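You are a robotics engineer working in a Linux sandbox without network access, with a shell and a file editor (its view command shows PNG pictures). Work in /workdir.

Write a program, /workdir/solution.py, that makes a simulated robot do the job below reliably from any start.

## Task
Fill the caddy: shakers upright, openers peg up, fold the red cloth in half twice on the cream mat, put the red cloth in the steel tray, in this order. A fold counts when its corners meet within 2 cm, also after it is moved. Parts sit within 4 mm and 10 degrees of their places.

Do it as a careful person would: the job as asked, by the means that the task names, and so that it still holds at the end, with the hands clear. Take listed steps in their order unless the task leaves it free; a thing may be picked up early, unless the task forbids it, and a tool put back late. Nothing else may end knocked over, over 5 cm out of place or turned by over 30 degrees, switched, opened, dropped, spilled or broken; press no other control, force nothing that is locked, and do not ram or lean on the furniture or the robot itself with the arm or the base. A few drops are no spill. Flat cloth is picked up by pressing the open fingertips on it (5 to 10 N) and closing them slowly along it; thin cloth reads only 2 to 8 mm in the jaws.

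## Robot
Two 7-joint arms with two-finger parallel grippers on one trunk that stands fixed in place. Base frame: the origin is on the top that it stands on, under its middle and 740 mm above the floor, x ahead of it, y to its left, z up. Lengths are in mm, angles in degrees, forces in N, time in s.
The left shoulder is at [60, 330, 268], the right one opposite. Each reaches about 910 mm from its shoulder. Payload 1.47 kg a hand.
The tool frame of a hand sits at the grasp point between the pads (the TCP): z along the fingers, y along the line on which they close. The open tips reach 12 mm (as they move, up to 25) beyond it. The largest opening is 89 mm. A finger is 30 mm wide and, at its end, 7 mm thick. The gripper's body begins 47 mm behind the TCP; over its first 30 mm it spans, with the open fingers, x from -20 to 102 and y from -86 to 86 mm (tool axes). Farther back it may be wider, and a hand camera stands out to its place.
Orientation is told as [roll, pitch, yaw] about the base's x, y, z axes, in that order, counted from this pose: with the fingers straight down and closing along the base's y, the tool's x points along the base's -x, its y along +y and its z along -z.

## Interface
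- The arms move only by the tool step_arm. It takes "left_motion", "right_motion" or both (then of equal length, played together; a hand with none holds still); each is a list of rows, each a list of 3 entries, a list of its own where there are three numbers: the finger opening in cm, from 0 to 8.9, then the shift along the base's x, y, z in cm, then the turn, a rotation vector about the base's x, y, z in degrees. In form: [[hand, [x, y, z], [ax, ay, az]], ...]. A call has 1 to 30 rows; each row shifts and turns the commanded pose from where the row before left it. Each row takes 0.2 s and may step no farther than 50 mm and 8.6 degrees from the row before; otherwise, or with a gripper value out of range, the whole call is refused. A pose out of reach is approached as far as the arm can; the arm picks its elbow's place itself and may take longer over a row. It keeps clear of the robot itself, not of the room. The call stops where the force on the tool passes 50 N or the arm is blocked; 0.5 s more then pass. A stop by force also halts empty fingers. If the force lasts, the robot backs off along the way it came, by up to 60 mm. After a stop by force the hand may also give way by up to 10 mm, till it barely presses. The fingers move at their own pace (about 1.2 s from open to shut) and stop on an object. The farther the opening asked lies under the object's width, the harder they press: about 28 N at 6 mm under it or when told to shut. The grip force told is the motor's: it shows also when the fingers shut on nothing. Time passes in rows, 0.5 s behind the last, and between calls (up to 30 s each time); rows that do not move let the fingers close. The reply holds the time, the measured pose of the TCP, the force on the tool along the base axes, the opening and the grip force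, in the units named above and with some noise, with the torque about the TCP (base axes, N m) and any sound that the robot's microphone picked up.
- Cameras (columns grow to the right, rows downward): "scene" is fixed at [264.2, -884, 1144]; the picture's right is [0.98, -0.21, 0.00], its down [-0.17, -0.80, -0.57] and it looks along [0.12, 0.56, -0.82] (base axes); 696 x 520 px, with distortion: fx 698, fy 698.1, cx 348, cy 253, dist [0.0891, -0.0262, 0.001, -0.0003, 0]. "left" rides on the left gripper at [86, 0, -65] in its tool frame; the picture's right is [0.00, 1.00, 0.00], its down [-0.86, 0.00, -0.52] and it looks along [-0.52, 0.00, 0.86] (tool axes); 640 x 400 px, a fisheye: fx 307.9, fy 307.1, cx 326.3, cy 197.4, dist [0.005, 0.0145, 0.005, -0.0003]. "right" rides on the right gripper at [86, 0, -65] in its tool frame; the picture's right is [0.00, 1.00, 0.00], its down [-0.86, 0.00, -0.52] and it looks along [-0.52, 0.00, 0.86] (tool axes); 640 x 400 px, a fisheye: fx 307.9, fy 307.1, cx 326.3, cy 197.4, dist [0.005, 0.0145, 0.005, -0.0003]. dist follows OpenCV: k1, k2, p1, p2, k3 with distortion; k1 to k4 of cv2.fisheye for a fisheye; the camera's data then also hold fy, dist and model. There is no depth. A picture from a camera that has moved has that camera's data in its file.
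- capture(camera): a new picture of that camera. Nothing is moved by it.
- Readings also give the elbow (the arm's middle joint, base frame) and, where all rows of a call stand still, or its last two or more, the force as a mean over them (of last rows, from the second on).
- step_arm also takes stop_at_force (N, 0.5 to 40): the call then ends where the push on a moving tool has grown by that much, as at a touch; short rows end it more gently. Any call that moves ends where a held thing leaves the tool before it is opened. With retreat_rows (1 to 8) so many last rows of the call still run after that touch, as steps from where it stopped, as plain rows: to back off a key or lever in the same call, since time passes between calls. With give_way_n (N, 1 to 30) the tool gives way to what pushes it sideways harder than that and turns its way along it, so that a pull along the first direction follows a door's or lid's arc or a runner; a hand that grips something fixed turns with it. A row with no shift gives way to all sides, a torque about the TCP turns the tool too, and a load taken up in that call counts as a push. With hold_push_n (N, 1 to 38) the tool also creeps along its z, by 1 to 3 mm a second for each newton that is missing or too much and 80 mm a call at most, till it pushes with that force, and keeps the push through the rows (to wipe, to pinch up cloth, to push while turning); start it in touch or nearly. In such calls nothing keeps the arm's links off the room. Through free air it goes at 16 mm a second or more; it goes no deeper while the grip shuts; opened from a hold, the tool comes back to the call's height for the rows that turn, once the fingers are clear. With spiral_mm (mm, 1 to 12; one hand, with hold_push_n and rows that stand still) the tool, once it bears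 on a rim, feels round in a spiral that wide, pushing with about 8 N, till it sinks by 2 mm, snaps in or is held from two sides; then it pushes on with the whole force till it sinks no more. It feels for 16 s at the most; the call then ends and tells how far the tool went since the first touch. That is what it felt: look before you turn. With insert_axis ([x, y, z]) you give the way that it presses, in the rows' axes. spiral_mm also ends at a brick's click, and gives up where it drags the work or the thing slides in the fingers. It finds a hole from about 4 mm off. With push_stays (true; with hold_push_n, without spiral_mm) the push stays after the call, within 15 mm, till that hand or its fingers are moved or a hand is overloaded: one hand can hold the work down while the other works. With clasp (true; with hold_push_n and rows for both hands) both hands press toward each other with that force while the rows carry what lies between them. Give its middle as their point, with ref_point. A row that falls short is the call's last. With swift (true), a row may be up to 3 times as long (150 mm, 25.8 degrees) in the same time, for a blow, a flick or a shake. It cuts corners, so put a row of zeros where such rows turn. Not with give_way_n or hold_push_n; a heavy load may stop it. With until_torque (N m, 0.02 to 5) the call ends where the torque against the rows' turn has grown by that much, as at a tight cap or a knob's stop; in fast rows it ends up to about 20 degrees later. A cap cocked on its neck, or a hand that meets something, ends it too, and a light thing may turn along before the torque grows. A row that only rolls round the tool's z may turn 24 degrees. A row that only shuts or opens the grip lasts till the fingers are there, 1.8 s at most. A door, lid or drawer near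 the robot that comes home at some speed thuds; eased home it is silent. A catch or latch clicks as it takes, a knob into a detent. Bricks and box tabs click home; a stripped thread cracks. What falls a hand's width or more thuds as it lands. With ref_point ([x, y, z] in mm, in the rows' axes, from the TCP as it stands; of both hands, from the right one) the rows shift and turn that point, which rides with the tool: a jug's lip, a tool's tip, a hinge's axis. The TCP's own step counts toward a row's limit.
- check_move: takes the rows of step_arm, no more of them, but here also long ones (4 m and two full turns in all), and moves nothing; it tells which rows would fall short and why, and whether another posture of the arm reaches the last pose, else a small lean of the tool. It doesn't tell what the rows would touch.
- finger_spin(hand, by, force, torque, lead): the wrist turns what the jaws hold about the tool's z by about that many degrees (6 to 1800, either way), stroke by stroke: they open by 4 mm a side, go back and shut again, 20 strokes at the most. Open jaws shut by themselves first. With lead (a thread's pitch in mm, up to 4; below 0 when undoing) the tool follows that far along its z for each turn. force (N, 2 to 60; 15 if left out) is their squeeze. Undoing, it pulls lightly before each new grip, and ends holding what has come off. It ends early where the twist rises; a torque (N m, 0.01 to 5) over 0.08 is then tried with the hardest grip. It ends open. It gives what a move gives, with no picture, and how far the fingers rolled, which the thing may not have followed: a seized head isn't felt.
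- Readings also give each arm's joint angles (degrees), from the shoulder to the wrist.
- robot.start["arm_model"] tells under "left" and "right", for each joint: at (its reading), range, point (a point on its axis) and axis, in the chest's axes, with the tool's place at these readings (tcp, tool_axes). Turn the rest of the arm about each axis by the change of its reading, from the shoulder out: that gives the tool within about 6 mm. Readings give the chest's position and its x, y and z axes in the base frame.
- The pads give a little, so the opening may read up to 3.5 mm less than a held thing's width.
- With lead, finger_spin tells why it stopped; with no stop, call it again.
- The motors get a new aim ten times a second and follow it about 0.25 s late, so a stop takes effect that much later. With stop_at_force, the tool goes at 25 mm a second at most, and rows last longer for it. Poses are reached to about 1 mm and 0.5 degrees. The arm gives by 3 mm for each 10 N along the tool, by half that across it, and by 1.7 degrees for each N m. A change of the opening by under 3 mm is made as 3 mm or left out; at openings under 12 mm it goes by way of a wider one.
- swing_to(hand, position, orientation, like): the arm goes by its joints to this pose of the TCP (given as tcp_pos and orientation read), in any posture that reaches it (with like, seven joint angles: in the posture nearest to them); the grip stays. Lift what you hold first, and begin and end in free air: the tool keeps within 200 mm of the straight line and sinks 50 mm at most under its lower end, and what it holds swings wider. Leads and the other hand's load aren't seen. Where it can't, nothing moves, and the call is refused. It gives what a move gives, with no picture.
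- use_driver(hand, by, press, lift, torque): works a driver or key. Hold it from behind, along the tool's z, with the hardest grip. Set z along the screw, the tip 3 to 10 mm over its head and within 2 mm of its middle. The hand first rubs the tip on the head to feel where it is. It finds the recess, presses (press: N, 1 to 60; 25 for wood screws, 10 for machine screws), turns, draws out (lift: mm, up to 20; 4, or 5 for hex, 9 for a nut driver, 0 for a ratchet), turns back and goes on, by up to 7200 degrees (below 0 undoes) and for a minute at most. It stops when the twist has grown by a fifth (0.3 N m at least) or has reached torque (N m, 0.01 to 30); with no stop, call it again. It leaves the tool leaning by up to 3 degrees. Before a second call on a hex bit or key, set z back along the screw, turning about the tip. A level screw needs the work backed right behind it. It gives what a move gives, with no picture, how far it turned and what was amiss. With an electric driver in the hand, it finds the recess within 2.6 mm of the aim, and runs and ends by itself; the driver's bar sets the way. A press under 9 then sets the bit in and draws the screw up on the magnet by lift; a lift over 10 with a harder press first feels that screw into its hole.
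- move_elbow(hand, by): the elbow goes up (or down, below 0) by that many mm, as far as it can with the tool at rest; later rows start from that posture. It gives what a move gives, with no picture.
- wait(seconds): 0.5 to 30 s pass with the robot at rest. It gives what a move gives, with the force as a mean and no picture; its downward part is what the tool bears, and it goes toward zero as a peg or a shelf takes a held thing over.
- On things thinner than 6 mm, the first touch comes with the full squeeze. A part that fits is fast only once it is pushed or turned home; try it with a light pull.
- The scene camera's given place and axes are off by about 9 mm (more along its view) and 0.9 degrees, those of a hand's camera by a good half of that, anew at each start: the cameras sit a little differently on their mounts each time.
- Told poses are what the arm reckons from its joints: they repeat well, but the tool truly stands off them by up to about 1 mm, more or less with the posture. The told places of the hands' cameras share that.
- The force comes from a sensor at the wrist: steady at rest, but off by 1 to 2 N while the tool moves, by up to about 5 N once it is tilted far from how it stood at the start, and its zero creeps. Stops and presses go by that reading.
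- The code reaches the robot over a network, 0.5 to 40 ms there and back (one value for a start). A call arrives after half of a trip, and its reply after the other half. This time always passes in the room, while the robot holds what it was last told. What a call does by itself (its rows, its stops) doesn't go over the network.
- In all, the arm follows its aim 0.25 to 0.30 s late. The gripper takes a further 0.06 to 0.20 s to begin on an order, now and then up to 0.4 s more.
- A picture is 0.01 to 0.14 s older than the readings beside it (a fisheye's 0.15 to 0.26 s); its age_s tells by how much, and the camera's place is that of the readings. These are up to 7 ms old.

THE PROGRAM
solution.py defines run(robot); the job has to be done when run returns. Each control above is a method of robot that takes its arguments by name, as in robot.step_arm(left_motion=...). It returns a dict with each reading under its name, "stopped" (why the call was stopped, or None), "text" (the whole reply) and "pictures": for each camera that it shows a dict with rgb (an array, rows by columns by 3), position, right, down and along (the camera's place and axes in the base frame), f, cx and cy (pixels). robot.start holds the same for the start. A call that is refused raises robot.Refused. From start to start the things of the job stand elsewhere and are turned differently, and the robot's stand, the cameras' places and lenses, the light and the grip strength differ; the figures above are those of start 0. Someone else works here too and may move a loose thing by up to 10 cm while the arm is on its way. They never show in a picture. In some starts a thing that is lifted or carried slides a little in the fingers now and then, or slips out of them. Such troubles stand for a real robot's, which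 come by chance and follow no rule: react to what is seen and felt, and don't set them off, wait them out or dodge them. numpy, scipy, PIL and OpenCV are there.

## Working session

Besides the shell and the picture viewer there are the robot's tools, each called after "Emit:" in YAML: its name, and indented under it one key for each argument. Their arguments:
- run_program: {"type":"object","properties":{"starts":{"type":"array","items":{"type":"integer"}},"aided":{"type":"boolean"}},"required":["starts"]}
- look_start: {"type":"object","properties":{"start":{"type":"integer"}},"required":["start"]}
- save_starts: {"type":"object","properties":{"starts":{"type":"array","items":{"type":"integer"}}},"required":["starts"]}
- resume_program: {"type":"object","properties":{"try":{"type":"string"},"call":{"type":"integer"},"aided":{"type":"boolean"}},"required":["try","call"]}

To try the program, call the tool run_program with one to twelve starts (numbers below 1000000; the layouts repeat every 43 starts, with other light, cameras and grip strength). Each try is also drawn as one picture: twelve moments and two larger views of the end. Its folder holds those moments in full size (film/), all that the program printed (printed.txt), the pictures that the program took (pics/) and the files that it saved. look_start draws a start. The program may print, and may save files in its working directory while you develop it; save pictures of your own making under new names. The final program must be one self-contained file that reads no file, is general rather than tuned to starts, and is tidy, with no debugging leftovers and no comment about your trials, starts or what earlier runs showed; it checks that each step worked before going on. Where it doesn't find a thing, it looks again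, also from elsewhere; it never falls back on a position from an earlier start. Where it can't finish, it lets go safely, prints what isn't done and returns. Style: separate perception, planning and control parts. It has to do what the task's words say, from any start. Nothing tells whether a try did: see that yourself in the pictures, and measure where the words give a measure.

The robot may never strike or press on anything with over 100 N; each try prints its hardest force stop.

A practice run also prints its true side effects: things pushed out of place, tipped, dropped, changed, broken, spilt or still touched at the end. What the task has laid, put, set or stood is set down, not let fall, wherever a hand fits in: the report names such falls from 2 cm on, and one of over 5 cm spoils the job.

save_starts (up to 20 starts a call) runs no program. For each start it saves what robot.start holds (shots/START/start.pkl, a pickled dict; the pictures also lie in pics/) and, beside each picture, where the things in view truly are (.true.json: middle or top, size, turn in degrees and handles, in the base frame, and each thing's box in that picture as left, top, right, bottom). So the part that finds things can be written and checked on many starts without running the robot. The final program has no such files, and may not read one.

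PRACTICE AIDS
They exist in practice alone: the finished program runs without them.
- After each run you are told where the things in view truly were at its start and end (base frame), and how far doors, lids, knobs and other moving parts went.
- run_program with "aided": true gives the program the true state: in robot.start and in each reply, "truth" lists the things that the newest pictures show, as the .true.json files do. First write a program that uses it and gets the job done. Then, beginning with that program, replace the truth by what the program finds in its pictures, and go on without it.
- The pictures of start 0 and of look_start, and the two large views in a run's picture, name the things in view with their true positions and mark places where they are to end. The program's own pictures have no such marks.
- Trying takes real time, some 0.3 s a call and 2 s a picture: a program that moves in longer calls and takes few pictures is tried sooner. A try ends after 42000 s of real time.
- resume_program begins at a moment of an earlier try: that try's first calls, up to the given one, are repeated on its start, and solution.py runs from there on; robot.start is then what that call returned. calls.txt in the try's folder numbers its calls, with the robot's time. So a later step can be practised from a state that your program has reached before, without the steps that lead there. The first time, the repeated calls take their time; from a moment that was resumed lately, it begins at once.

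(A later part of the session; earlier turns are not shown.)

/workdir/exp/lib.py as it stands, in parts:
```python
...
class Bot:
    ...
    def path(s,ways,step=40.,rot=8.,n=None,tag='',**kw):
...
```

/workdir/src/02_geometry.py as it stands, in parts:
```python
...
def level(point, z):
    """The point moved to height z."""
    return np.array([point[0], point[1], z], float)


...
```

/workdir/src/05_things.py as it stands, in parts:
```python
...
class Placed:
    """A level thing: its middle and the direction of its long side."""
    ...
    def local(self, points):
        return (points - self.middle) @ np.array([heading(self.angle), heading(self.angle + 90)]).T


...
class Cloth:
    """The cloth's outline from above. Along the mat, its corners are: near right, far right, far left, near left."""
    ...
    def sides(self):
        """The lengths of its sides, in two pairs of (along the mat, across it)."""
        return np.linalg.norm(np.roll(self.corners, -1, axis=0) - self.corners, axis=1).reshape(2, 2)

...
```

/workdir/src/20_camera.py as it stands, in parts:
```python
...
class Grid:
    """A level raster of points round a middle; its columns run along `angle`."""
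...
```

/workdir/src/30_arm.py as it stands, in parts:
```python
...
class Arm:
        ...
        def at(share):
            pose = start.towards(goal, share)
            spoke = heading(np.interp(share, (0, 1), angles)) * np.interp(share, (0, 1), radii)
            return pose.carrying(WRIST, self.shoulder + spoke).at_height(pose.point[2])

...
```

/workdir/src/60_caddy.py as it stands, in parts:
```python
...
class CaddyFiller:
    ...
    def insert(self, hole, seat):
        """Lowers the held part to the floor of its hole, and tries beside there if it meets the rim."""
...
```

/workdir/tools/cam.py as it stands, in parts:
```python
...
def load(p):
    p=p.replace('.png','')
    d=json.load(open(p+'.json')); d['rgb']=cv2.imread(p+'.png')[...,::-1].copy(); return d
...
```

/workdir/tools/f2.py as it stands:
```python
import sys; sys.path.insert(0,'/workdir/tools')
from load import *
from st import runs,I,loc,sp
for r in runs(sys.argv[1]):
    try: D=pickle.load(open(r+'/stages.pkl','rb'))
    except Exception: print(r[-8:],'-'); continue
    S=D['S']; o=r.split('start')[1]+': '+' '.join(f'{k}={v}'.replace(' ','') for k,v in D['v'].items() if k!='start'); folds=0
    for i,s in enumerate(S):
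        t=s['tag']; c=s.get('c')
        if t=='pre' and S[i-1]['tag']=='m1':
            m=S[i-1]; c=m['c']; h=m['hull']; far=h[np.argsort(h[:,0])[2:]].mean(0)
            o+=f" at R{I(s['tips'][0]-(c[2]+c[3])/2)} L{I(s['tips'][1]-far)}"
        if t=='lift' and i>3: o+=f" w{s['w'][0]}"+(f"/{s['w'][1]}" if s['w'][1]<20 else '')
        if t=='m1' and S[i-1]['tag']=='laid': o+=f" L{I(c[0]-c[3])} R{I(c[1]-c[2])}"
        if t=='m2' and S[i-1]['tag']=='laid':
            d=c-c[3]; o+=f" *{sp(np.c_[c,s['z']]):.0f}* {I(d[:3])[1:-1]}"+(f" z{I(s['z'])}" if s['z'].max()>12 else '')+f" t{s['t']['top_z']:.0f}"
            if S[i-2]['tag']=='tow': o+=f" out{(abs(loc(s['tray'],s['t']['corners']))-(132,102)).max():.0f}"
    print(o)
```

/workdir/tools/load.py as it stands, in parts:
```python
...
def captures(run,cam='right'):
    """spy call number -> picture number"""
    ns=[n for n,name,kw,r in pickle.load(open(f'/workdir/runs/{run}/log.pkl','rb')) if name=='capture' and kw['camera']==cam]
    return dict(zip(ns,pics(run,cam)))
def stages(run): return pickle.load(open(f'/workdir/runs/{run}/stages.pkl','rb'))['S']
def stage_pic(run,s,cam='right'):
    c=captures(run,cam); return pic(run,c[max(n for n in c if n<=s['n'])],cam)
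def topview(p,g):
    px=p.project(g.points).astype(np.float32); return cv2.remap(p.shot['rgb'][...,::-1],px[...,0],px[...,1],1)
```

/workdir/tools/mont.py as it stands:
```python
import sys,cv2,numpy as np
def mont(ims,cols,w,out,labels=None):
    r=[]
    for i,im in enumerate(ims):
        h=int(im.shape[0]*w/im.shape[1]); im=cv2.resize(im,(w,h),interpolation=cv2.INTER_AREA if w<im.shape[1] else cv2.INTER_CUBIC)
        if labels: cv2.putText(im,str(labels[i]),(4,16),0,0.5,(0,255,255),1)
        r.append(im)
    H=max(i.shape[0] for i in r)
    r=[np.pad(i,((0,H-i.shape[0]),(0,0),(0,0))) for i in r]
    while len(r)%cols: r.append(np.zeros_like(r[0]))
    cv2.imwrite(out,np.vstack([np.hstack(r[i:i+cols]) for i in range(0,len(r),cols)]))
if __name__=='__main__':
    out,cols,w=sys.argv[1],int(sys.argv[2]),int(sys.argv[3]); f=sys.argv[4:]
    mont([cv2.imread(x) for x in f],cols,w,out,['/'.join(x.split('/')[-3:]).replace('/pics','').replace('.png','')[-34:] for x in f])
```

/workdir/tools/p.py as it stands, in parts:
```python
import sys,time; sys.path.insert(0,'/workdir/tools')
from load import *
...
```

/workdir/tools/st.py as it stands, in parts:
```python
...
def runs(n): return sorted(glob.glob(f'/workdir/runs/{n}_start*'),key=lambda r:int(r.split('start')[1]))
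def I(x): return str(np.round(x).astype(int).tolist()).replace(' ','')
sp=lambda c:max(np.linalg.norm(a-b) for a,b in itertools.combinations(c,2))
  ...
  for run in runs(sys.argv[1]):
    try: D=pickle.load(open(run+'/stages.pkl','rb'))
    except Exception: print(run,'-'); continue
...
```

Emit:
run_program:
  starts: [0,1,2,3,4,5,9,12,13,14,22,23]
  aided: true

```text
start 0: the program ran to its end; ended at 196 s after 93 calls; force stops 0; side effects: none; picture: runs/027_start0/film.png
truly, at the start (base frame, mm): stall caddy middle [351.0, -336.0, 16.0], turned 4.0 degrees; salt shaker middle [154.0, -274.0, 37.0], turned -149.0 degrees; peg opener middle [370.0, -247.0, 9.0], turned -87.0 degrees; mint shaker middle [161.0, -161.0, 37.0], turned 70.0 degrees; peg opener middle [403.0, -177.0, 9.0], turned -82.0 degrees; spice shaker middle [289.0, -251.0, 37.0], turned -92.0 degrees; red cloth middle [421.0, 21.0, 5.0], its own corners [[228.0, 172.0, 5.0], [223.0, -110.0, 6.0], [605.0, -123.0, 5.0], [611.0, 159.0, 5.0]], 100% lying open; cream mat top [429.0, 30.0, 4.0], turned -90.0 degrees; tray top [640.0, -266.0, 4.0], turned -3.0 degrees; steel tray middle [640.0, -266.0, 10.0], turned -3.0 degrees
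truly, at the end (base frame, mm): stall caddy middle [351.0, -336.0, 16.0], turned 4.0 degrees; salt shaker middle [154.0, -274.0, 37.0], turned -149.0 degrees; peg opener middle [370.0, -247.0, 9.0], turned -87.0 degrees; mint shaker middle [161.0, -161.0, 37.0], turned 70.0 degrees; peg opener middle [403.0, -177.0, 9.0], turned -82.0 degrees; spice shaker middle [289.0, -251.0, 37.0], turned -92.0 degrees; red cloth middle [652.0, -283.0, 9.0], its own corners [[547.0, -225.0, 7.0], [557.0, -218.0, 15.0], [572.0, -226.0, 21.0], [557.0, -229.0, 5.0]], 27% lying open; cream mat top [429.0, 30.0, 4.0], turned -90.0 degrees; tray top [640.0, -266.0, 4.0], turned -3.0 degrees; steel tray middle [640.0, -266.0, 10.0], turned -3.0 degrees
Done 195.7

start 1: the program ran to its end; ended at 176 s after 82 calls; force stops 0; side effects: none; picture: runs/027_start1/film.png
truly, at the start (base frame, mm): stall caddy middle [322.0, -334.0, 16.0], turned -3.0 degrees; salt shaker middle [288.0, -253.0, 37.0], turned -118.0 degrees; peg opener middle [238.0, -163.0, 9.0], turned -92.0 degrees; mint shaker middle [418.0, -244.0, 37.0], turned 16.0 degrees; peg opener middle [349.0, -166.0, 9.0], turned -93.0 degrees; spice shaker middle [129.0, -212.0, 37.0], turned -145.0 degrees; red cloth middle [430.0, 30.0, 5.0], its own corners [[235.0, 179.0, 5.0], [233.0, -104.0, 6.0], [616.0, -113.0, 5.0], [619.0, 170.0, 5.0]], 100% lying open; cream mat top [429.0, 30.0, 4.0], turned -90.0 degrees; tray top [629.0, -257.0, 4.0], turned 0.0 degrees; steel tray middle [629.0, -257.0, 10.0], turned 0.0 degrees
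truly, at the end (base frame, mm): stall caddy middle [322.0, -334.0, 16.0], turned -3.0 degrees; salt shaker middle [288.0, -253.0, 37.0], turned -118.0 degrees; peg opener middle [238.0, -163.0, 9.0], turned -92.0 degrees; mint shaker middle [418.0, -244.0, 37.0], turned 16.0 degrees; peg opener middle [349.0, -166.0, 9.0], turned -93.0 degrees; spice shaker middle [129.0, -212.0, 37.0], turned -145.0 degrees; red cloth middle [620.0, -280.0, 9.0], its own corners [[516.0, -221.0, 7.0], [519.0, -219.0, 14.0], [531.0, -231.0, 17.0], [525.0, -224.0, 5.0]], 27% lying open; cream mat top [429.0, 30.0, 4.0], turned -90.0 degrees; tray top [629.0, -257.0, 4.0], turned 0.0 degrees; steel tray middle [629.0, -257.0, 10.0], turned 0.0 degrees
Done 175.8

start 2: the program ran to its end; ended at 201 s after 94 calls; force stops 0; side effects: none; picture: runs/027_start2/film.png
truly, at the start (base frame, mm): stall caddy middle [295.0, -385.0, 16.0], turned -4.0 degrees; salt shaker middle [130.0, -99.0, 37.0], turned -132.0 degrees; peg opener middle [217.0, -232.0, 9.0], turned -117.0 degrees; mint shaker middle [334.0, -289.0, 37.0], turned -165.0 degrees; peg opener middle [366.0, -221.0, 9.0], turned -91.0 degrees; spice shaker middle [399.0, -289.0, 37.0], turned -68.0 degrees; red cloth middle [445.0, -18.0, 5.0], its own corners [[251.0, 132.0, 5.0], [248.0, -150.0, 6.0], [630.0, -161.0, 5.0], [634.0, 121.0, 5.0]], 100% lying open; cream mat top [429.0, -20.0, 4.0], turned -90.0 degrees; tray top [645.0, -325.0, 4.0], turned 1.0 degrees; steel tray middle [645.0, -325.0, 10.0], turned 1.0 degrees
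truly, at the end (base frame, mm): stall caddy middle [295.0, -385.0, 16.0], turned -4.0 degrees; salt shaker middle [130.0, -99.0, 37.0], turned -132.0 degrees; peg opener middle [217.0, -232.0, 9.0], turned -117.0 degrees; mint shaker middle [334.0, -289.0, 37.0], turned -165.0 degrees; peg opener middle [366.0, -221.0, 9.0], turned -91.0 degrees; spice shaker middle [399.0, -289.0, 37.0], turned -68.0 degrees; red cloth middle [642.0, -349.0, 9.0], its own corners [[538.0, -292.0, 6.0], [537.0, -295.0, 14.0], [552.0, -301.0, 19.0], [547.0, -295.0, 5.0]], 26% lying open; cream mat top [429.0, -20.0, 4.0], turned -90.0 degrees; tray top [645.0, -325.0, 4.0], turned 1.0 degrees; steel tray middle [645.0, -325.0, 10.0], turned 1.0 degrees
Done 200.8

start 3: the program ran to its end; ended at 147 s after 65 calls; force stops 0; side effects: none; picture: runs/027_start3/film.png
truly, at the start (base frame, mm): stall caddy middle [332.0, -344.0, 16.0], turned 3.0 degrees; salt shaker middle [126.0, -203.0, 37.0], turned -54.0 degrees; peg opener middle [261.0, -190.0, 9.0], turned -82.0 degrees; mint shaker middle [296.0, -244.0, 37.0], turned -131.0 degrees; peg opener middle [383.0, -172.0, 9.0], turned -97.0 degrees; spice shaker middle [426.0, -235.0, 37.0], turned -107.0 degrees; red cloth middle [430.0, 30.0, 5.0], its own corners [[235.0, 179.0, 5.0], [233.0, -104.0, 6.0], [616.0, -113.0, 5.0], [619.0, 170.0, 5.0]], 100% lying open; cream mat top [429.0, 30.0, 4.0], turned -90.0 degrees; tray top [629.0, -257.0, 4.0], turned 0.0 degrees; steel tray middle [629.0, -257.0, 10.0], turned 0.0 degrees
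truly, at the end (base frame, mm): stall caddy middle [332.0, -344.0, 16.0], turned 3.0 degrees; salt shaker middle [126.0, -203.0, 37.0], turned -54.0 degrees; peg opener middle [261.0, -190.0, 9.0], turned -82.0 degrees; mint shaker middle [296.0, -244.0, 37.0], turned -131.0 degrees; peg opener middle [383.0, -172.0, 9.0], turned -97.0 degrees; spice shaker middle [426.0, -235.0, 37.0], turned -107.0 degrees; red cloth middle [478.0, 127.0, 10.0], its own corners [[376.0, 183.0, 7.0], [375.0, 185.0, 15.0], [396.0, 183.0, 18.0], [385.0, 178.0, 5.0]], 27% lying open; cream mat top [429.0, 30.0, 4.0], turned -90.0 degrees; tray top [629.0, -257.0, 4.0], turned 0.0 degrees; steel tray middle [629.0, -257.0, 10.0], turned 0.0 degrees
!! <run_path>.Failure: the cloth did not fold again: it lies askew

start 4: the program ran to its end; ended at 225 s after 93 calls; force stops 0; side effects: none; picture: runs/027_start4/film.png
truly, at the start (base frame, mm): stall caddy middle [479.0, -384.0, 16.0], turned 43.0 degrees; salt shaker middle [402.0, -335.0, 37.0], turned 124.0 degrees; peg opener middle [371.0, -293.0, 9.0], turned -46.0 degrees; mint shaker middle [524.0, -204.0, 37.0], turned -132.0 degrees; peg opener middle [462.0, -198.0, 9.0], turned -44.0 degrees; spice shaker middle [288.0, -362.0, 37.0], turned -140.0 degrees; red cloth middle [354.0, -28.0, 5.0], its own corners [[110.0, -61.0, 5.0], [309.0, -262.0, 6.0], [586.0, 3.0, 5.0], [388.0, 204.0, 5.0]], 100% lying open; cream mat top [353.0, -29.0, 4.0], turned -45.0 degrees; tray top [697.0, -90.0, 4.0], turned 45.0 degrees; steel tray middle [697.0, -90.0, 10.0], turned 45.0 degrees
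truly, at the end (base frame, mm): stall caddy middle [479.0, -384.0, 16.0], turned 43.0 degrees; salt shaker middle [402.0, -335.0, 37.0], turned 124.0 degrees; peg opener middle [371.0, -293.0, 9.0], turned -46.0 degrees; mint shaker middle [524.0, -204.0, 37.0], turned -132.0 degrees; peg opener middle [462.0, -198.0, 9.0], turned -44.0 degrees; spice shaker middle [288.0, -362.0, 37.0], turned -140.0 degrees; red cloth middle [719.0, -107.0, 9.0], its own corners [[603.0, -132.0, 7.0], [605.0, -131.0, 14.0], [621.0, -124.0, 20.0], [612.0, -132.0, 5.0]], 27% lying open; cream mat top [353.0, -29.0, 4.0], turned -45.0 degrees; tray top [697.0, -90.0, 4.0], turned 45.0 degrees; steel tray middle [697.0, -90.0, 10.0], turned 45.0 degrees
Done 225.3

start 5: the program ran to its end; ended at 279 s after 141 calls; force stops 0; side effects: none; picture: runs/027_start5/film.png
truly, at the start (base frame, mm): stall caddy middle [278.0, -395.0, 16.0], turned 0.0 degrees; salt shaker middle [130.0, -250.0, 37.0], turned 118.0 degrees; peg opener middle [213.0, -218.0, 9.0], turned -86.0 degrees; mint shaker middle [313.0, -308.0, 37.0], turned -99.0 degrees; peg opener middle [383.0, -227.0, 9.0], turned -86.0 degrees; spice shaker middle [376.0, -291.0, 37.0], turned -57.0 degrees; red cloth middle [387.0, -27.0, 5.0], its own corners [[194.0, 124.0, 5.0], [189.0, -159.0, 6.0], [572.0, -171.0, 5.0], [577.0, 111.0, 5.0]], 100% lying open; cream mat top [379.0, -20.0, 4.0], turned -90.0 degrees; tray top [586.0, -312.0, 4.0], turned 1.0 degrees; steel tray middle [586.0, -312.0, 10.0], turned 1.0 degrees
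truly, at the end (base frame, mm): stall caddy middle [278.0, -395.0, 16.0], turned 0.0 degrees; salt shaker middle [130.0, -250.0, 37.0], turned 118.0 degrees; peg opener middle [213.0, -218.0, 9.0], turned -86.0 degrees; mint shaker middle [313.0, -308.0, 37.0], turned -99.0 degrees; peg opener middle [383.0, -227.0, 9.0], turned -86.0 degrees; spice shaker middle [376.0, -291.0, 37.0], turned -57.0 degrees; red cloth middle [616.0, -309.0, 9.0], its own corners [[518.0, -235.0, 5.0], [521.0, -238.0, 15.0], [516.0, -276.0, 14.0], [555.0, -223.0, 6.0]], 28% lying open; cream mat top [379.0, -20.0, 4.0], turned -90.0 degrees; tray top [586.0, -312.0, 4.0], turned 1.0 degrees; steel tray middle [586.0, -312.0, 10.0], turned 1.0 degrees
! Trying again, because the fingers caught one layer only.
! Trying again, because the fingers caught one layer only.
Done 279.2

start 9: the program ran to its end; ended at 202 s after 89 calls; force stops 0; side effects: none; picture: runs/027_start9/film.png
truly, at the start (base frame, mm): stall caddy middle [467.0, -364.0, 16.0], turned 45.0 degrees; salt shaker middle [385.0, -312.0, 37.0], turned -106.0 degrees; peg opener middle [289.0, -312.0, 9.0], turned -55.0 degrees; mint shaker middle [224.0, -370.0, 37.0], turned 53.0 degrees; peg opener middle [401.0, -196.0, 9.0], turned -41.0 degrees; spice shaker middle [481.0, -222.0, 37.0], turned 101.0 degrees; red cloth middle [275.0, -38.0, 5.0], its own corners [[31.0, -64.0, 5.0], [224.0, -270.0, 6.0], [507.0, -13.0, 5.0], [315.0, 193.0, 5.0]], 100% lying open; cream mat top [282.0, -29.0, 4.0], turned -45.0 degrees; tray top [634.0, -94.0, 4.0], turned 44.0 degrees; steel tray middle [634.0, -94.0, 10.0], turned 44.0 degrees
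truly, at the end (base frame, mm): stall caddy middle [467.0, -364.0, 16.0], turned 45.0 degrees; salt shaker middle [385.0, -312.0, 37.0], turned -106.0 degrees; peg opener middle [289.0, -312.0, 9.0], turned -55.0 degrees; mint shaker middle [224.0, -370.0, 37.0], turned 53.0 degrees; peg opener middle [401.0, -196.0, 9.0], turned -41.0 degrees; spice shaker middle [481.0, -222.0, 37.0], turned 101.0 degrees; red cloth middle [656.0, -105.0, 9.0], its own corners [[542.0, -129.0, 6.0], [542.0, -133.0, 13.0], [554.0, -132.0, 17.0], [551.0, -124.0, 5.0]], 27% lying open; cream mat top [282.0, -29.0, 4.0], turned -45.0 degrees; tray top [634.0, -94.0, 4.0], turned 44.0 degrees; steel tray middle [634.0, -94.0, 10.0], turned 44.0 degrees
Done 202.3

start 12: the program ran to its end; ended at 207 s after 86 calls; force stops 0; side effects: none; picture: runs/027_start12/film.png
truly, at the start (base frame, mm): stall caddy middle [421.0, -384.0, 16.0], turned 37.0 degrees; salt shaker middle [223.0, -331.0, 37.0], turned -115.0 degrees; peg opener middle [307.0, -285.0, 9.0], turned -51.0 degrees; mint shaker middle [310.0, -354.0, 37.0], turned 38.0 degrees; peg opener middle [399.0, -234.0, 9.0], turned -46.0 degrees; spice shaker middle [478.0, -192.0, 37.0], turned -29.0 degrees; red cloth middle [276.0, -45.0, 5.0], its own corners [[33.0, -82.0, 5.0], [235.0, -279.0, 6.0], [507.0, -10.0, 5.0], [306.0, 187.0, 5.0]], 100% lying open; cream mat top [282.0, -29.0, 4.0], turned -45.0 degrees; tray top [627.0, -90.0, 4.0], turned 45.0 degrees; steel tray middle [627.0, -90.0, 10.0], turned 45.0 degrees
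truly, at the end (base frame, mm): stall caddy middle [421.0, -384.0, 16.0], turned 37.0 degrees; salt shaker middle [223.0, -331.0, 37.0], turned -115.0 degrees; peg opener middle [307.0, -285.0, 9.0], turned -51.0 degrees; mint shaker middle [310.0, -354.0, 37.0], turned 38.0 degrees; peg opener middle [399.0, -234.0, 9.0], turned -46.0 degrees; spice shaker middle [478.0, -192.0, 37.0], turned -29.0 degrees; red cloth middle [635.0, -87.0, 9.0], its own corners [[522.0, -98.0, 7.0], [517.0, -103.0, 14.0], [529.0, -102.0, 18.0], [531.0, -97.0, 5.0]], 27% lying open; cream mat top [282.0, -29.0, 4.0], turned -45.0 degrees; tray top [627.0, -90.0, 4.0], turned 45.0 degrees; steel tray middle [627.0, -90.0, 10.0], turned 45.0 degrees
Done 207.4

start 13: the program ran to its end; ended at 207 s after 94 calls; force stops 0; side effects: none; picture: runs/027_start13/film.png
truly, at the start (base frame, mm): stall caddy middle [468.0, -302.0, 16.0], turned 45.0 degrees; salt shaker middle [402.0, -210.0, 37.0], turned -121.0 degrees; peg opener middle [309.0, -224.0, 9.0], turned -45.0 degrees; mint shaker middle [304.0, -319.0, 37.0], turned 150.0 degrees; peg opener middle [377.0, -152.0, 9.0], turned -54.0 degrees; spice shaker middle [480.0, -178.0, 37.0], turned 49.0 degrees; red cloth middle [297.0, 48.0, 5.0], its own corners [[55.0, 10.0, 5.0], [258.0, -186.0, 6.0], [528.0, 84.0, 5.0], [326.0, 281.0, 5.0]], 100% lying open; cream mat top [282.0, 42.0, 4.0], turned -45.0 degrees; tray top [645.0, -20.0, 4.0], turned 42.0 degrees; steel tray middle [645.0, -20.0, 10.0], turned 42.0 degrees
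truly, at the end (base frame, mm): stall caddy middle [468.0, -302.0, 16.0], turned 45.0 degrees; salt shaker middle [402.0, -210.0, 37.0], turned -121.0 degrees; peg opener middle [309.0, -224.0, 9.0], turned -45.0 degrees; mint shaker middle [304.0, -319.0, 37.0], turned 150.0 degrees; peg opener middle [377.0, -152.0, 9.0], turned -54.0 degrees; spice shaker middle [480.0, -178.0, 37.0], turned 49.0 degrees; red cloth middle [660.0, -44.0, 10.0], its own corners [[544.0, -69.0, 6.0], [545.0, -71.0, 13.0], [560.0, -64.0, 17.0], [555.0, -66.0, 5.0]], 25% lying open; cream mat top [282.0, 42.0, 4.0], turned -45.0 degrees; tray top [645.0, -20.0, 4.0], turned 42.0 degrees; steel tray middle [645.0, -20.0, 10.0], turned 42.0 degrees
Done 207.0

start 14: the program ran to its end; ended at 198 s after 96 calls; force stops 0; side effects: none; picture: runs/027_start14/film.png
truly, at the start (base frame, mm): stall caddy middle [275.0, -341.0, 16.0], turned -4.0 degrees; salt shaker middle [131.0, -183.0, 37.0], turned 93.0 degrees; peg opener middle [237.0, -190.0, 9.0], turned -88.0 degrees; mint shaker middle [123.0, -12.0, 37.0], turned -44.0 degrees; peg opener middle [357.0, -197.0, 9.0], turned -112.0 degrees; spice shaker middle [231.0, -244.0, 37.0], turned 91.0 degrees; red cloth middle [380.0, 30.0, 5.0], its own corners [[185.0, 179.0, 5.0], [183.0, -104.0, 6.0], [566.0, -113.0, 5.0], [569.0, 170.0, 5.0]], 100% lying open; cream mat top [379.0, 30.0, 4.0], turned -90.0 degrees; tray top [588.0, -276.0, 4.0], turned 0.0 degrees; steel tray middle [588.0, -276.0, 10.0], turned 0.0 degrees
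truly, at the end (base frame, mm): stall caddy middle [275.0, -341.0, 16.0], turned -4.0 degrees; salt shaker middle [131.0, -183.0, 37.0], turned 93.0 degrees; peg opener middle [237.0, -190.0, 9.0], turned -88.0 degrees; peg opener middle [357.0, -197.0, 9.0], turned -112.0 degrees; spice shaker middle [231.0, -244.0, 37.0], turned 91.0 degrees; red cloth middle [591.0, -287.0, 10.0], its own corners [[490.0, -226.0, 6.0], [489.0, -230.0, 14.0], [504.0, -236.0, 19.0], [498.0, -232.0, 5.0]], 27% lying open; cream mat top [379.0, 30.0, 4.0], turned -90.0 degrees; tray top [588.0, -276.0, 4.0], turned 0.0 degrees; steel tray middle [588.0, -276.0, 10.0], turned 0.0 degrees
Done 198.2

start 22: the program ran to its end; ended at 201 s after 92 calls; force stops 0; side effects: none; picture: runs/027_start22/film.png
truly, at the start (base frame, mm): stall caddy middle [293.0, -438.0, 16.0], turned -171.0 degrees; salt shaker middle [312.0, -320.0, 37.0], turned -100.0 degrees; peg opener middle [250.0, -263.0, 9.0], turned -92.0 degrees; mint shaker middle [205.0, -329.0, 37.0], turned 113.0 degrees; peg opener middle [394.0, -271.0, 9.0], turned -86.0 degrees; spice shaker middle [410.0, -333.0, 37.0], turned -110.0 degrees; red cloth middle [424.0, -65.0, 5.0], its own corners [[224.0, 76.0, 5.0], [233.0, -206.0, 6.0], [615.0, -200.0, 5.0], [607.0, 82.0, 5.0]], 100% lying open; cream mat top [429.0, -70.0, 4.0], turned -90.0 degrees; tray top [616.0, -355.0, 4.0], turned 0.0 degrees
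truly, at the end (base frame, mm): stall caddy middle [293.0, -438.0, 16.0], turned -171.0 degrees; salt shaker middle [312.0, -320.0, 37.0], turned -100.0 degrees; peg opener middle [250.0, -263.0, 9.0], turned -92.0 degrees; mint shaker middle [205.0, -329.0, 37.0], turned 113.0 degrees; peg opener middle [394.0, -271.0, 9.0], turned -86.0 degrees; spice shaker middle [410.0, -333.0, 37.0], turned -110.0 degrees; red cloth middle [600.0, -385.0, 10.0], its own corners [[496.0, -333.0, 7.0], [493.0, -332.0, 14.0], [504.0, -338.0, 17.0], [504.0, -339.0, 5.0]], 26% lying open; cream mat top [429.0, -70.0, 4.0], turned -90.0 degrees; tray top [616.0, -355.0, 4.0], turned 0.0 degrees; steel tray middle [616.0, -355.0, 10.0], turned 0.0 degrees
Done 201.3

start 23: the program ran to its end; ended at 206 s after 94 calls; force stops 0; side effects: none; picture: runs/027_start23/film.png
truly, at the start (base frame, mm): stall caddy middle [326.0, -426.0, 16.0], turned -125.0 degrees; salt shaker middle [386.0, -224.0, 37.0], turned -179.0 degrees; peg opener middle [308.0, -266.0, 9.0], turned -45.0 degrees; mint shaker middle [516.0, -197.0, 37.0], turned 107.0 degrees; peg opener middle [392.0, -137.0, 9.0], turned -42.0 degrees; spice shaker middle [440.0, -181.0, 37.0], turned -36.0 degrees; red cloth middle [301.0, 47.0, 5.0], its own corners [[59.0, 8.0, 5.0], [263.0, -188.0, 6.0], [532.0, 84.0, 5.0], [329.0, 280.0, 5.0]], 100% lying open; cream mat top [282.0, 42.0, 4.0], turned -45.0 degrees; tray top [620.0, -51.0, 4.0], turned 45.0 degrees; steel tray middle [620.0, -51.0, 10.0], turned 45.0 degrees
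truly, at the end (base frame, mm): stall caddy middle [326.0, -426.0, 16.0], turned -125.0 degrees; salt shaker middle [386.0, -224.0, 37.0], turned -179.0 degrees; peg opener middle [308.0, -266.0, 9.0], turned -45.0 degrees; mint shaker middle [516.0, -197.0, 37.0], turned 107.0 degrees; peg opener middle [392.0, -137.0, 9.0], turned -42.0 degrees; spice shaker middle [440.0, -181.0, 37.0], turned -36.0 degrees; red cloth middle [643.0, -44.0, 11.0], its own corners [[531.0, -74.0, 7.0], [532.0, -71.0, 13.0], [548.0, -61.0, 18.0], [539.0, -73.0, 5.0]], 26% lying open; cream mat top [282.0, 42.0, 4.0], turned -45.0 degrees; tray top [620.0, -51.0, 4.0], turned 45.0 degrees; steel tray middle [620.0, -51.0, 10.0], turned 45.0 degrees
Done 206.3
```

```bash
cd /workdir; python3 tools/f2.py 027 | sed 's/ at R.* L\[[-0-9,]*\] w/ w/'
```

```text
0: ir=22 L[-11,4] R[-7,3] w7.2/2.5 w6.8 *29* [-10,4],[0,11],[15,3] z[7,15,21,5] t30 out-5
1: ir=26 PAT=(9,0,5) L[-12,1] R[-5,1] w6.7/2.3 w6.3 *21* [-9,3],[-6,5],[6,-7] z[7,14,17,5] t30 out-4
2: ir=30 L[-10,5] R[-7,2] w6.8/2.4 w10.0 *21* [-9,3],[-10,0],[5,-6] z[6,14,19,5] t31 out-1
3: ir=22 PAT=(9,5,3) RIM_HEIGHT=60.0 L[-9,7] R[-9,5] w6.4/2.4
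4: ir=26 L[-8,6] R[-9,5] w6.8/2.3 w6.8 *24* [-6,6],[-4,6],[12,-1] z[7,14,20,5] t27 out0
5: ir=18 PAT=(9,3,5) RIM_HEIGHT=85.0 L[-24,-6] R[-6,-7] w2.7/2.4 w3.3/5.1 w12.3/4.8 w3.9 *66* [-37,-12],[-34,-15],[-39,-53] z[5,15,14,6] t40 out-3
9: ir=22 PAT=(5,8,5) L[-11,3] R[-5,1] w6.4/2.3 w6.4 *17* [-10,3],[-13,0],[-4,-8] z[6,13,17,5] t32 out-1
12: ir=30 PAT=(9,15,8) L[-11,4] R[-6,4] w6.8/2.8 w2.8 *18* [-7,6],[-14,6],[-5,-2] z[7,14,18,5] t28 out-27
13: ir=26 RIM_HEIGHT=85.0 L[-11,6] R[-7,4] w6.9/2.4 w6.9 *20* [-10,6],[-11,4],[5,-2] z[6,13,17,5] t34 out2
14: ir=26 PAT=(13,10,5) RIM_HEIGHT=60.0 L[-9,6] R[-8,4] w7.2/2.3 w6.5 *22* [-8,6],[-9,2],[6,-4] z[6,14,19,5] t40 out-6
22: ir=22 HEM_HELD=28.0 L[-10,6] R[-8,5] w6.9/2.4 w4.8 *16* [-8,6],[-11,7],[0,1] z[7,14,17,5] t41 out-1
23: ir=26 HEM_HELD=28.0 L[-7,7] R[-11,5] w6.7/2.4 w7.7 *24* [-6,5],[-4,6],[15,2] z[7,13,18,5] t42 out-7
```

```bash
cd /workdir; cat > tools/f4.py <<'E'
import sys; sys.path.insert(0,'/workdir/tools')
from load import *
from st import runs,I,sp,loc
# per stage: c0-c3 | c1-c2 | c2-c3 (rotated into the packet's axes at the end), z1 z2
for r in runs(sys.argv[1]):
    try: D=pickle.load(open(r+'/stages.pkl','rb'))
    except Exception: continue
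    S=D['S']; o=r.split('start')[1]+': '+' '.join(f'{k}={v}'.replace(' ','') for k,v in D['v'].items() if k!='start')+'\n  '; seen=0
    for i,s in enumerate(S):
        t=s['tag']; c=s.get('c')
        if c is None: continue
        if t=='top' and not seen: o+=f"hang{I(s['z'])}"
        if t=='m1': seen=1; o+=f" m1 {I(c[0]-c[3])}{I(c[1]-c[2])}"
        if t=='lift' and seen==1: o+=f" w{s['w'][0]}/{s['w'][1]} lift{I(c[1]-c[2])}"
        if t in('laid','pat') and seen==1: o+=f" {t}{I(c[1]-c[2])}{I(c[2]-c[3])}"+(f"z{I(s['z'][1:3])}" if t=='pat' else '')
        if t=='m2': seen=2; o+=f" m2 {I(c[0]-c[3])}{I(c[1]-c[2])}{I(c[2]-c[3])}z{I(s['z'][1:3])}*{sp(np.c_[c,s['z']]):.0f}*"
    print(o)
E
python3 tools/f4.py 027 | grep -v "^[0-9]"; python3 - <<'E'
import sys; sys.path.insert(0,'/workdir/tools')
from load import *
from mont import mont
ims=[];lab=[]
for run in ('027_start0','027_start3','027_start9','027_start23'):
    S=stages(run); c=captures(run)
    for s in [x for x in S if x['tag']=='pat'][:1]:
        ims.append(cv2.imread(f"runs/{run}/pics/{c[max(n for n in c if n<=s['n'])]:03d}_right.png")); lab.append(run+s['tag'])
    M=[x for x in S if x['tag']=='m2']
    for m in (M[0],M[-1]):
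        mat=Placed(**m['mat']); g=Grid(level(mat.at(*(m['c'][3]+(90,-70))),10),(320,200),0.5,mat.angle)
        v=topview(stage_pic(run,m),g); ims.append(np.ascontiguousarray(v if v.shape[1]>v.shape[0] else np.rot90(v))); lab.append('m2 %s'%(Cloth(m['seen_cloth']).sides.round().tolist()))
mont(ims,3,420,'view/a.png',lab)
E
```

```text
  hang[5,6,5,5] m1 [-11,4][-7,3] w7.2/2.5 lift[-8,-1] laid[-8,1][3,-34] pat[-15,32][17,-23]z[18,9] m2 [-11,1][-16,8][15,2]z[18,24]*32* m2 [-10,4][-15,8][15,3]z[15,21]*29*
  hang[5,6,5,5] m1 [-12,1][-5,1] w6.7/2.3 lift[-6,-2] laid[-6,2][-10,-38] pat[-6,8][-5,-2]z[6,7] m2 [-12,3][-6,10][-5,-5]z[13,20]*18* m2 [-9,3][-12,12][6,-7]z[14,17]*21*
  hang[5,6,5,5] m1 [-10,5][-7,2] w6.8/2.4 lift[-8,-1] laid[-7,1][-6,-37] pat[-10,6][-2,-2]z[6,7] m2 [-10,5][-9,8][-3,-5]z[14,19]*18* m2 [-9,3][-15,6][5,-6]z[14,19]*21*
  hang[5,6,5,5] m1 [-9,7][-9,5] w6.4/2.4 lift[-10,0] laid[-10,2][1,-33] pat[-21,2][11,7]z[8,8] m2 [-9,5][-21,2][11,5]z[15,18]*23*
  hang[5,6,5,5] m1 [-8,6][-9,5] w6.8/2.3 lift[-10,0] laid[-10,3][2,-36] pat[-16,4][10,1]z[11,7] m2 [-7,6][-15,6][10,-1]z[14,19]*23* m2 [-6,6][-16,6][12,-1]z[14,20]*24*
  hang[5,6,5,5] m1 [-24,-6][-6,-7] w2.7/2.4 lift[-5,29] m2 [-31,-16][-2,-3][-16,-279]z[9,5]*283* m2 [-32,-19][1,-4][-3,-275]z[9,5]*279* m2 [-36,-16][-93,139][58,-156]z[16,19]*169* m2 [-37,-12][5,38][-39,-53]z[15,14]*66*
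  hang[5,6,5,5] m1 [-11,3][-5,1] w6.4/2.3 lift[-7,0] laid[-8,3][-5,-42] pat[-14,3][2,-5]z[7,7] m2 [-12,1][-13,4][0,-7]z[14,18]*19* m2 [-10,3][-9,8][-4,-8]z[13,17]*17*
  hang[5,6,5,5] m1 [-11,4][-6,4] w6.8/2.8 lift[-8,0] laid[-8,1][-6,-35] pat[-8,4][-8,1]z[5,6] m2 [-11,4][-9,5][-8,-2]z[14,18]*19* m2 [-7,6][-9,8][-5,-2]z[14,18]*18*
  hang[5,6,5,5] m1 [-11,6][-7,4] w6.9/2.4 lift[-8,-1] laid[-9,1][-5,-35] pat[-17,0][2,4]z[8,7] m2 [-12,2][-16,2][1,0]z[13,18]*18* m2 [-10,6][-16,6][5,-2]z[13,17]*20*
  hang[5,6,5,5] m1 [-9,6][-8,4] w7.2/2.3 lift[-8,0] laid[-9,2][-3,-38] pat[-12,7][3,-2]z[7,7] m2 [-8,7][-12,8][3,-4]z[14,19]*20* m2 [-8,6][-15,6][6,-4]z[14,19]*22*
  hang[5,6,5,5] m1 [-10,6][-8,5] w6.9/2.4 lift[-9,0] laid[-10,2][-4,-32] pat[-10,7][-2,4]z[7,7] m2 [-8,7][-10,8][-2,2]z[14,19]*18* m2 [-8,6][-11,6][0,1]z[14,17]*16*
  hang[5,6,5,5] m1 [-7,7][-11,5] w6.7/2.4 lift[-11,-1] laid[-11,2][3,-28] pat[-19,1][9,11]z[7,7] m2 [-9,4][-18,1][9,9]z[14,18]*23* m2 [-6,5][-18,4][15,2]z[13,18]*24*
```

View /workdir/view/a.png

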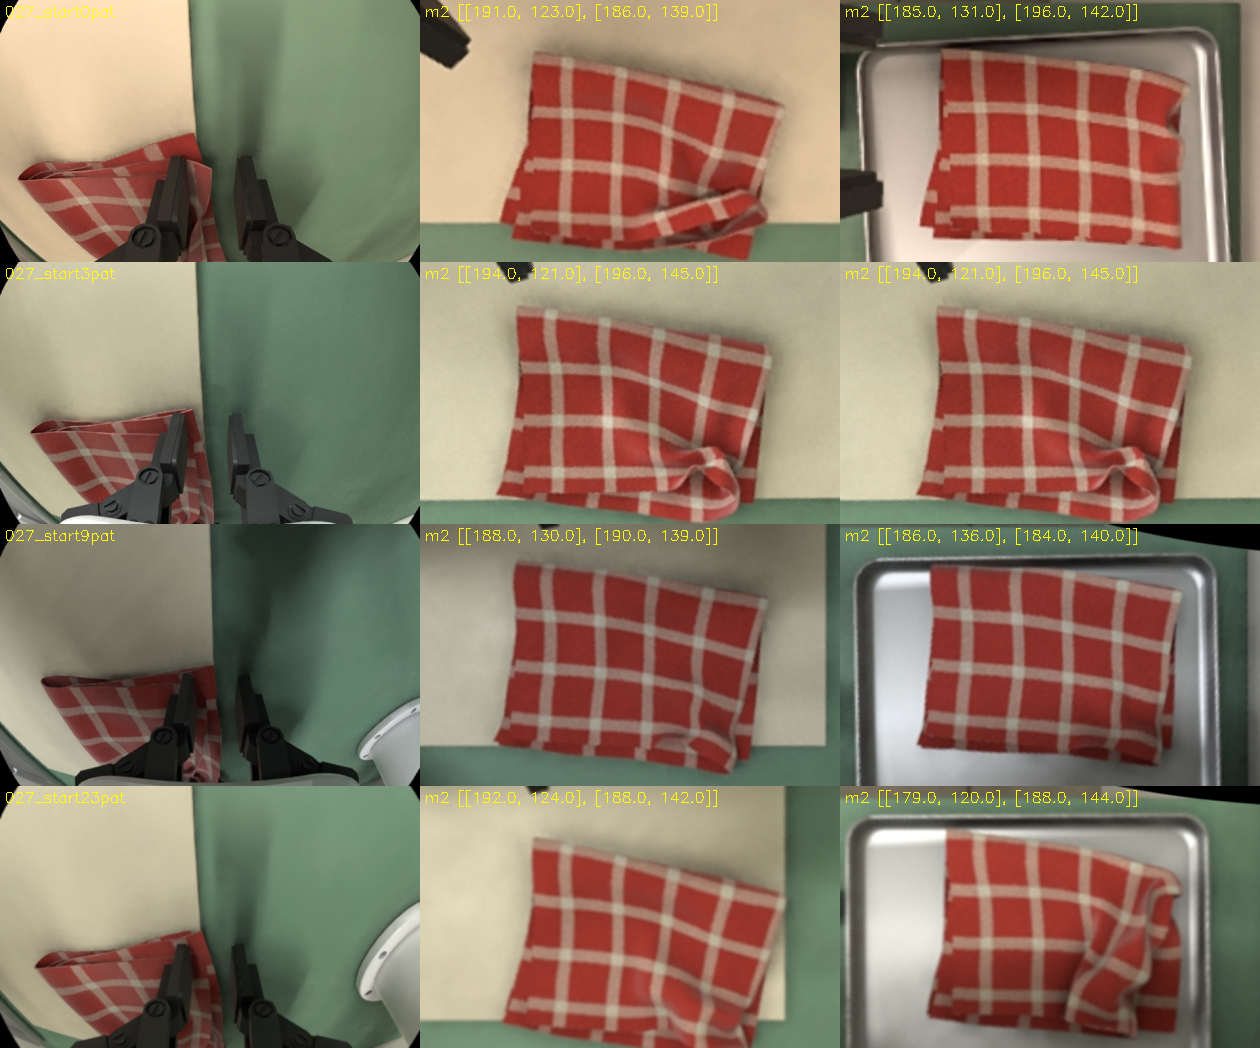

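```bash
cd /workdir; python3 - <<'E'
import sys; sys.path.insert(0,'/workdir/tools')
from load import *
from st import runs,I
for r in runs('027')+['runs/023_start0','runs/023_start1','runs/024_start2']:
    S=pickle.load(open(r+'/stages.pkl','rb'))['S']; i=[k for k,x in enumerate(S) if x['tag']=='m1'][-1]; m=S[i]; o=r[-9:]
    for s in S[i+2:]:
        if s['tag'] in('top','laid','pat','m2'): o+=f" {s['tag']}{I(s['c'][3]-m['c'][3])}t{s['t']['top_z']:.0f}"
        if s['tag']=='m2':
            mat=Placed(**s['mat']); k=mat.local(s['seen_cloth']); o+=f" sides{I(Cloth(s['seen_cloth']).sides[:,1])} crease y {I(k[:2,1]-m['c'][3][1])} hem y {I(k[[3,2],1]-m['c'][3][1])}"; break
    print(o)
E
```

```text
27_start0 top[-7,6]t94 laid[-14,7]t36 pat[-23,10]t33 m2[-24,9]t45 sides[123,139] crease y [-121,-84] hem y [16,38]
27_start1 top[-5,3]t97 laid[-5,7]t32 pat[-6,6]t25 m2[-7,5]t25 sides[129,143] crease y [-133,-147] hem y [10,-19]
27_start2 top[-2,6]t94 laid[-1,9]t35 pat[-1,9]t31 m2[-1,9]t35 sides[126,142] crease y [-130,-140] hem y [12,-15]
27_start3 top[0,3]t96 laid[0,3]t34 pat[-1,-1]t35 m2[-1,-1]t40 sides[121,145] crease y [-137,-107] hem y [7,13]
27_start4 top[-1,6]t98 laid[-2,9]t36 pat[-7,7]t24 m2[-8,7]t26 sides[137,143] crease y [-131,-132] hem y [12,5]
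27_start5 m2[-8,-3]t24 sides[266,263] crease y [-283,-293] hem y [-20,-28]
27_start9 top[-3,3]t99 laid[-3,8]t35 pat[-11,6]t32 m2[-13,6]t30 sides[130,139] crease y [-136,-110] hem y [3,19]
7_start12 top[-4,2]t99 laid[-4,4]t34 pat[-7,3]t29 m2[-9,2]t29 sides[138,143] crease y [-137,-116] hem y [6,20]
7_start13 top[-8,5]t98 laid[-7,9]t35 pat[-16,6]t33 m2[-18,6]t24 sides[139,143] crease y [-130,-90] hem y [10,45]
7_start14 top[-2,7]t95 laid[-1,13]t34 pat[-1,13]t30 m2[-2,12]t30 sides[130,143] crease y [-126,-143] hem y [16,-15]
7_start22 top[-5,7]t94 laid[-3,11]t37 pat[1,11]t26 m2[0,10]t26 sides[141,145] crease y [-123,-142] hem y [21,-1]
7_start23 top[-1,4]t97 laid[1,5]t32 pat[-6,2]t31 m2[-8,1]t35 sides[124,142] crease y [-129,-88] hem y [11,33]
23_start0 top[-10,1]t95 laid[-11,10]t35 m2[-14,8]t23 sides[134,142] crease y [-132,-115] hem y [9,18]
23_start1 top[-5,3]t96 laid[-5,9]t37 m2[-11,7]t24 sides[138,146] crease y [-135,-125] hem y [11,13]
24_start2 top[-3,3]t93 laid[-1,14]t32 m2[-4,8]t22 sides[137,139] crease y [-128,-155] hem y [8,-19]
```

```bash
cd /workdir; python3 - <<'E'
import sys; sys.path.insert(0,'/workdir/tools')
from load import *
from st import runs,I
for r in runs('026'):
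    S=pickle.load(open(r+'/stages.pkl','rb'))['S']; t=[x for x in S if x['tag']=='top'][0]; m=[x for x in S if x['tag']=='m1'][0]
    print(r[-7:],I(t['z']),I(t['c'][:,0]-t['tips'][0][0]),I(t['c'][:,1]-t['tips'][0][1]),I(m['c'][0]-m['c'][3]),I(m['c'][1]-m['c'][2]),m['t']['top_z'],t['w'])
S=stages('027_start5')
for s in S[:7]: print(s['tag'],s['w'],I(s['c']),I(s['tips']))
m=[x for x in S if x['tag']=='m1'][0]; mat=Placed(**m['mat']); ims=[]
for run in ('027_start5','027_start1'):
    m=[x for x in stages(run) if x['tag']=='m1'][0]; mat=Placed(**m['mat'])
    g=Grid(level(mat.at(50,0),8),(260,360),0.6,mat.angle); ims.append(np.ascontiguousarray(topview(stage_pic(run,m),g)))
cv2.imwrite('view/a.png',np.hstack(ims))
E
```

```text
_start0 [43,36,36,43] [10,9,14,14] [274,-8,-12,269] [-9,4] [-6,4] 25.0 [2.9, 2.9]
_start1 [42,36,37,44] [10,8,15,18] [274,-9,-13,269] [-9,5] [-7,4] 23.0 [2.7, 2.7]
_start2 [35,37,36,41] [8,3,7,10] [270,-13,-14,267] [-11,3] [-6,2] 19.0 [2.7, 2.7]
_start3 [36,36,35,42] [13,6,11,16] [271,-11,-13,268] [-11,4] [-7,3] 20.0 [2.8, 2.8]
_start4 [35,36,35,41] [8,3,7,12] [271,-12,-13,268] [-11,3] [-6,1] 19.0 [3.2, 2.3]
_start5 [36,36,35,41] [9,6,11,16] [270,-13,-14,265] [-11,3] [-6,3] 20.0 [2.7, 2.7]
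_start9 [36,36,35,41] [15,2,7,18] [271,-11,-13,268] [-9,6] [-6,4] 19.0 [2.9, 2.9]
start12 [35,36,34,41] [8,1,6,11] [270,-12,-14,268] [-9,4] [-6,4] 19.0 [2.8, 2.8]
start13 [44,36,36,43] [7,8,12,8] [274,-8,-13,267] [-6,5] [-6,5] 24.0 [2.8, 2.4]
start14 [35,36,35,40] [11,6,9,16] [270,-12,-14,267] [-10,3] [-7,3] 19.0 [2.7, 2.7]
start22 [36,35,34,42] [9,4,7,12] [272,-10,-12,269] [-10,6] [-9,4] 20.0 [2.8, 2.8]
start23 [36,36,35,41] [15,7,11,17] [271,-10,-13,268] [-10,6] [-8,4] 20.0 [2.9, 2.9]
m0 [88.8, 88.8] [[-186,144],[-192,-139],[191,-152],[197,130]] [[-14,-50],[-120,350]]
pre [48.0, 48.0] [[-186,144],[-192,-139],[191,-152],[197,130]] [[2,-129],[14,110]]
lift [2.7, 3.3] [[-186,144],[-192,-139],[191,-152],[197,130]] [[1,-129],[14,110]]
top [2.7, 3.3] [[-186,144],[-192,-139],[191,-152],[197,130]] [[-138,-117],[-131,123]]
laid [2.7, 3.3] [[-186,144],[-192,-139],[191,-152],[197,130]] [[119,-117],[126,123]]
m1 [24.9, 25.2] [[-45,159],[-55,-123],[-49,-116],[-21,165]] [[-6,-3],[-120,349]]
pre [48.0, 48.3] [[-45,159],[-55,-123],[-49,-116],[-21,165]] [[-36,-113],[116,-127]]
```

View /workdir/view/a.png

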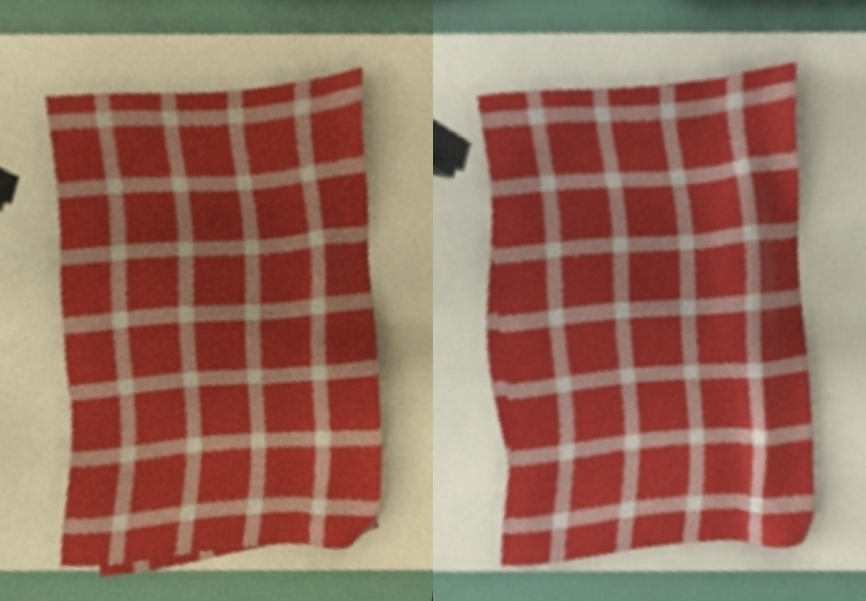

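```bash
cd /workdir; sed -n 78,92p exp/old4_fold.py; python3 - <<'E'
import sys; sys.path.insert(0,'/workdir/tools')
from load import *
from st import runs,I
rows=[]
for R in ('020','021','022','023','024','025','026','027'):
  for r in runs(R):
    try: S=pickle.load(open(r+'/stages.pkl','rb'))['S']
    except Exception: continue
    try:
        p=[x for x in S if x['tag']=='pre'][0]; m=[x for x in S if x['tag']=='m1'][0]; l=[x for x in S if x['tag']=='lift'][0]
    except Exception: continue
    c=p['c']; a,b=(c[1]+c[2])/2,(c[0]+c[3])/2; u=(b-a)/np.linalg.norm(b-a); n=np.array([u[1],-u[0]])
    rows.append((R,(p['tips'][0]-a)@n,(p['tips'][1]-a)@n,(b-p['tips'][1])@u,l['w'][0],l['w'][1],(m['c'][1]-m['c'][2])[0],(m['c'][0]-m['c'][3])[0]))
print('left: lead w L'); print(' '.join(f"{r[2]:.1f}/{r[5]}/{r[7]:.0f}" for r in sorted(rows,key=lambda r:r[2]) if r[0]!='025'))
print('right: lead w R'); print(' '.join(f"{r[1]:.1f}/{r[4]}/{r[6]:.0f}" for r in sorted(rows,key=lambda r:r[1]) if r[0]!='025'))
E
```

```text
def crease_strokes(side, cloth, goal):
    """Strokes for the first fold. Both hands pinch up the line that halves the cloth and lift it
    until the halves hang side by side; then they lay it down at the goal, with the crease ahead."""
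    right, left = cloth.corners[:2].mean(axis=0), cloth.corners[2:].mean(axis=0)
    line, outward = Placed((right + left) / 2, bearing(left - right) - 90), 1 if side == "left" else -1
    lead, across = CREASE_LEADS[side], outward * (np.linalg.norm(left - right) / 2 - CREASE_INSETS[side])
    flap = PACKET[0]
    for turn in (-90 * outward, 90 * outward):
        def tips(ahead, height, lean=0.0):
            return tips_at(goal.at(lead + ahead, across), height, goal.angle + turn, heading(goal.angle) * lean)

        yield Stroke(tips_at(line.at(lead, across), 10.0, line.angle + turn), np.zeros(3), UP * 32,
                     carry=[tips(-flap - 35, flap + 15), tips(-flap, flap - 15), tips(-20, 22, 15)],
                     lay=[tips(0, 14, 15)], leave=[tips(25, 34, 15), tips(25, CLOTH_HOVER)])

left: lead w L
3.0/2.7/-6 3.0/2.8/-11 3.4/2.8/-9 3.5/2.7/-9 3.6/2.9/-7 3.7/2.9/-9 3.9/2.7/-10 3.9/2.7/-10 4.0/2.8/-11 4.1/2.7/-10 4.2/2.8/-8 4.3/2.8/-9 4.3/2.8/-11 4.5/2.9/-10 4.5/2.7/-11 4.5/2.7/-10 4.6/2.7/-9 4.7/2.8/-9 4.7/2.9/-11 4.9/2.7/-10 5.0/2.9/-11 5.1/2.9/-10 5.1/2.9/-11 5.2/2.7/-11 5.3/2.5/-86 5.3/2.7/-10 5.4/2.9/-8 5.4/3.2/-10 5.5/2.8/-11 5.5/2.3/-11 5.5/3.0/-10 5.6/2.3/-10 5.6/2.9/-11 5.7/2.9/-11 5.7/2.8/-9 5.7/2.9/-8 5.7/2.7/-9 5.8/2.9/-9 5.8/2.9/-11 5.9/2.3/-12 6.1/2.9/-10 6.1/2.8/-11 6.2/2.9/-9 6.2/2.9/-11 6.3/2.7/-10 6.4/2.8/-11 6.4/2.8/-11 6.6/2.3/-5 6.7/2.7/-8 6.8/2.8/-10 7.0/2.8/-10 7.2/2.4/-6 7.6/2.7/-104 7.9/2.7/-9 8.1/2.4/-6 8.2/2.8/-383 8.4/2.7/-11 8.7/3.3/-24
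right: lead w R
-5.0/2.7/-3 -3.4/2.8/-6 -3.0/3.2/-9 -2.9/2.9/-6 -2.8/2.7/-7 -2.7/2.7/-8 -2.6/2.8/-4 -2.6/2.8/-2 -2.6/3.2/-6 -2.5/2.7/-6 -2.4/2.7/-2 -2.2/2.7/-7 -2.2/2.9/-4 -2.1/2.8/-6 -2.0/2.9/-4 -2.0/2.7/-4 -1.8/2.8/-7 -1.8/2.9/-3 -1.8/2.9/-6 -1.4/2.8/-4 -1.4/2.8/-5 -1.4/2.9/-7 -1.4/3.0/-3 -1.3/2.7/-3 -1.2/3.2/0 -1.2/2.3/-9 -1.2/2.9/-6 -1.1/2.3/-6 -1.0/2.5/-5 -1.0/2.7/-2 -0.9/3.0/-3 -0.9/2.9/-7 -0.7/2.9/-8 -0.7/2.4/-6 -0.5/2.9/-11 -0.5/2.7/-5 -0.5/2.9/-4 -0.4/2.8/-6 -0.3/2.9/-5 -0.1/2.7/-5 -0.1/2.3/-5 0.2/2.9/-4 0.8/2.8/-7 0.9/2.7/-7 0.9/2.7/-19 0.9/2.7/-4 1.0/2.7/-3 1.2/2.8/-6 1.2/2.8/-8 1.3/2.7/-6 1.3/2.8/-9 1.4/2.9/-4 2.1/2.7/-5 2.4/2.7/-6 2.5/2.8/-8 2.6/2.8/-4 5.4/2.4/-37 6.1/2.8/-382
```

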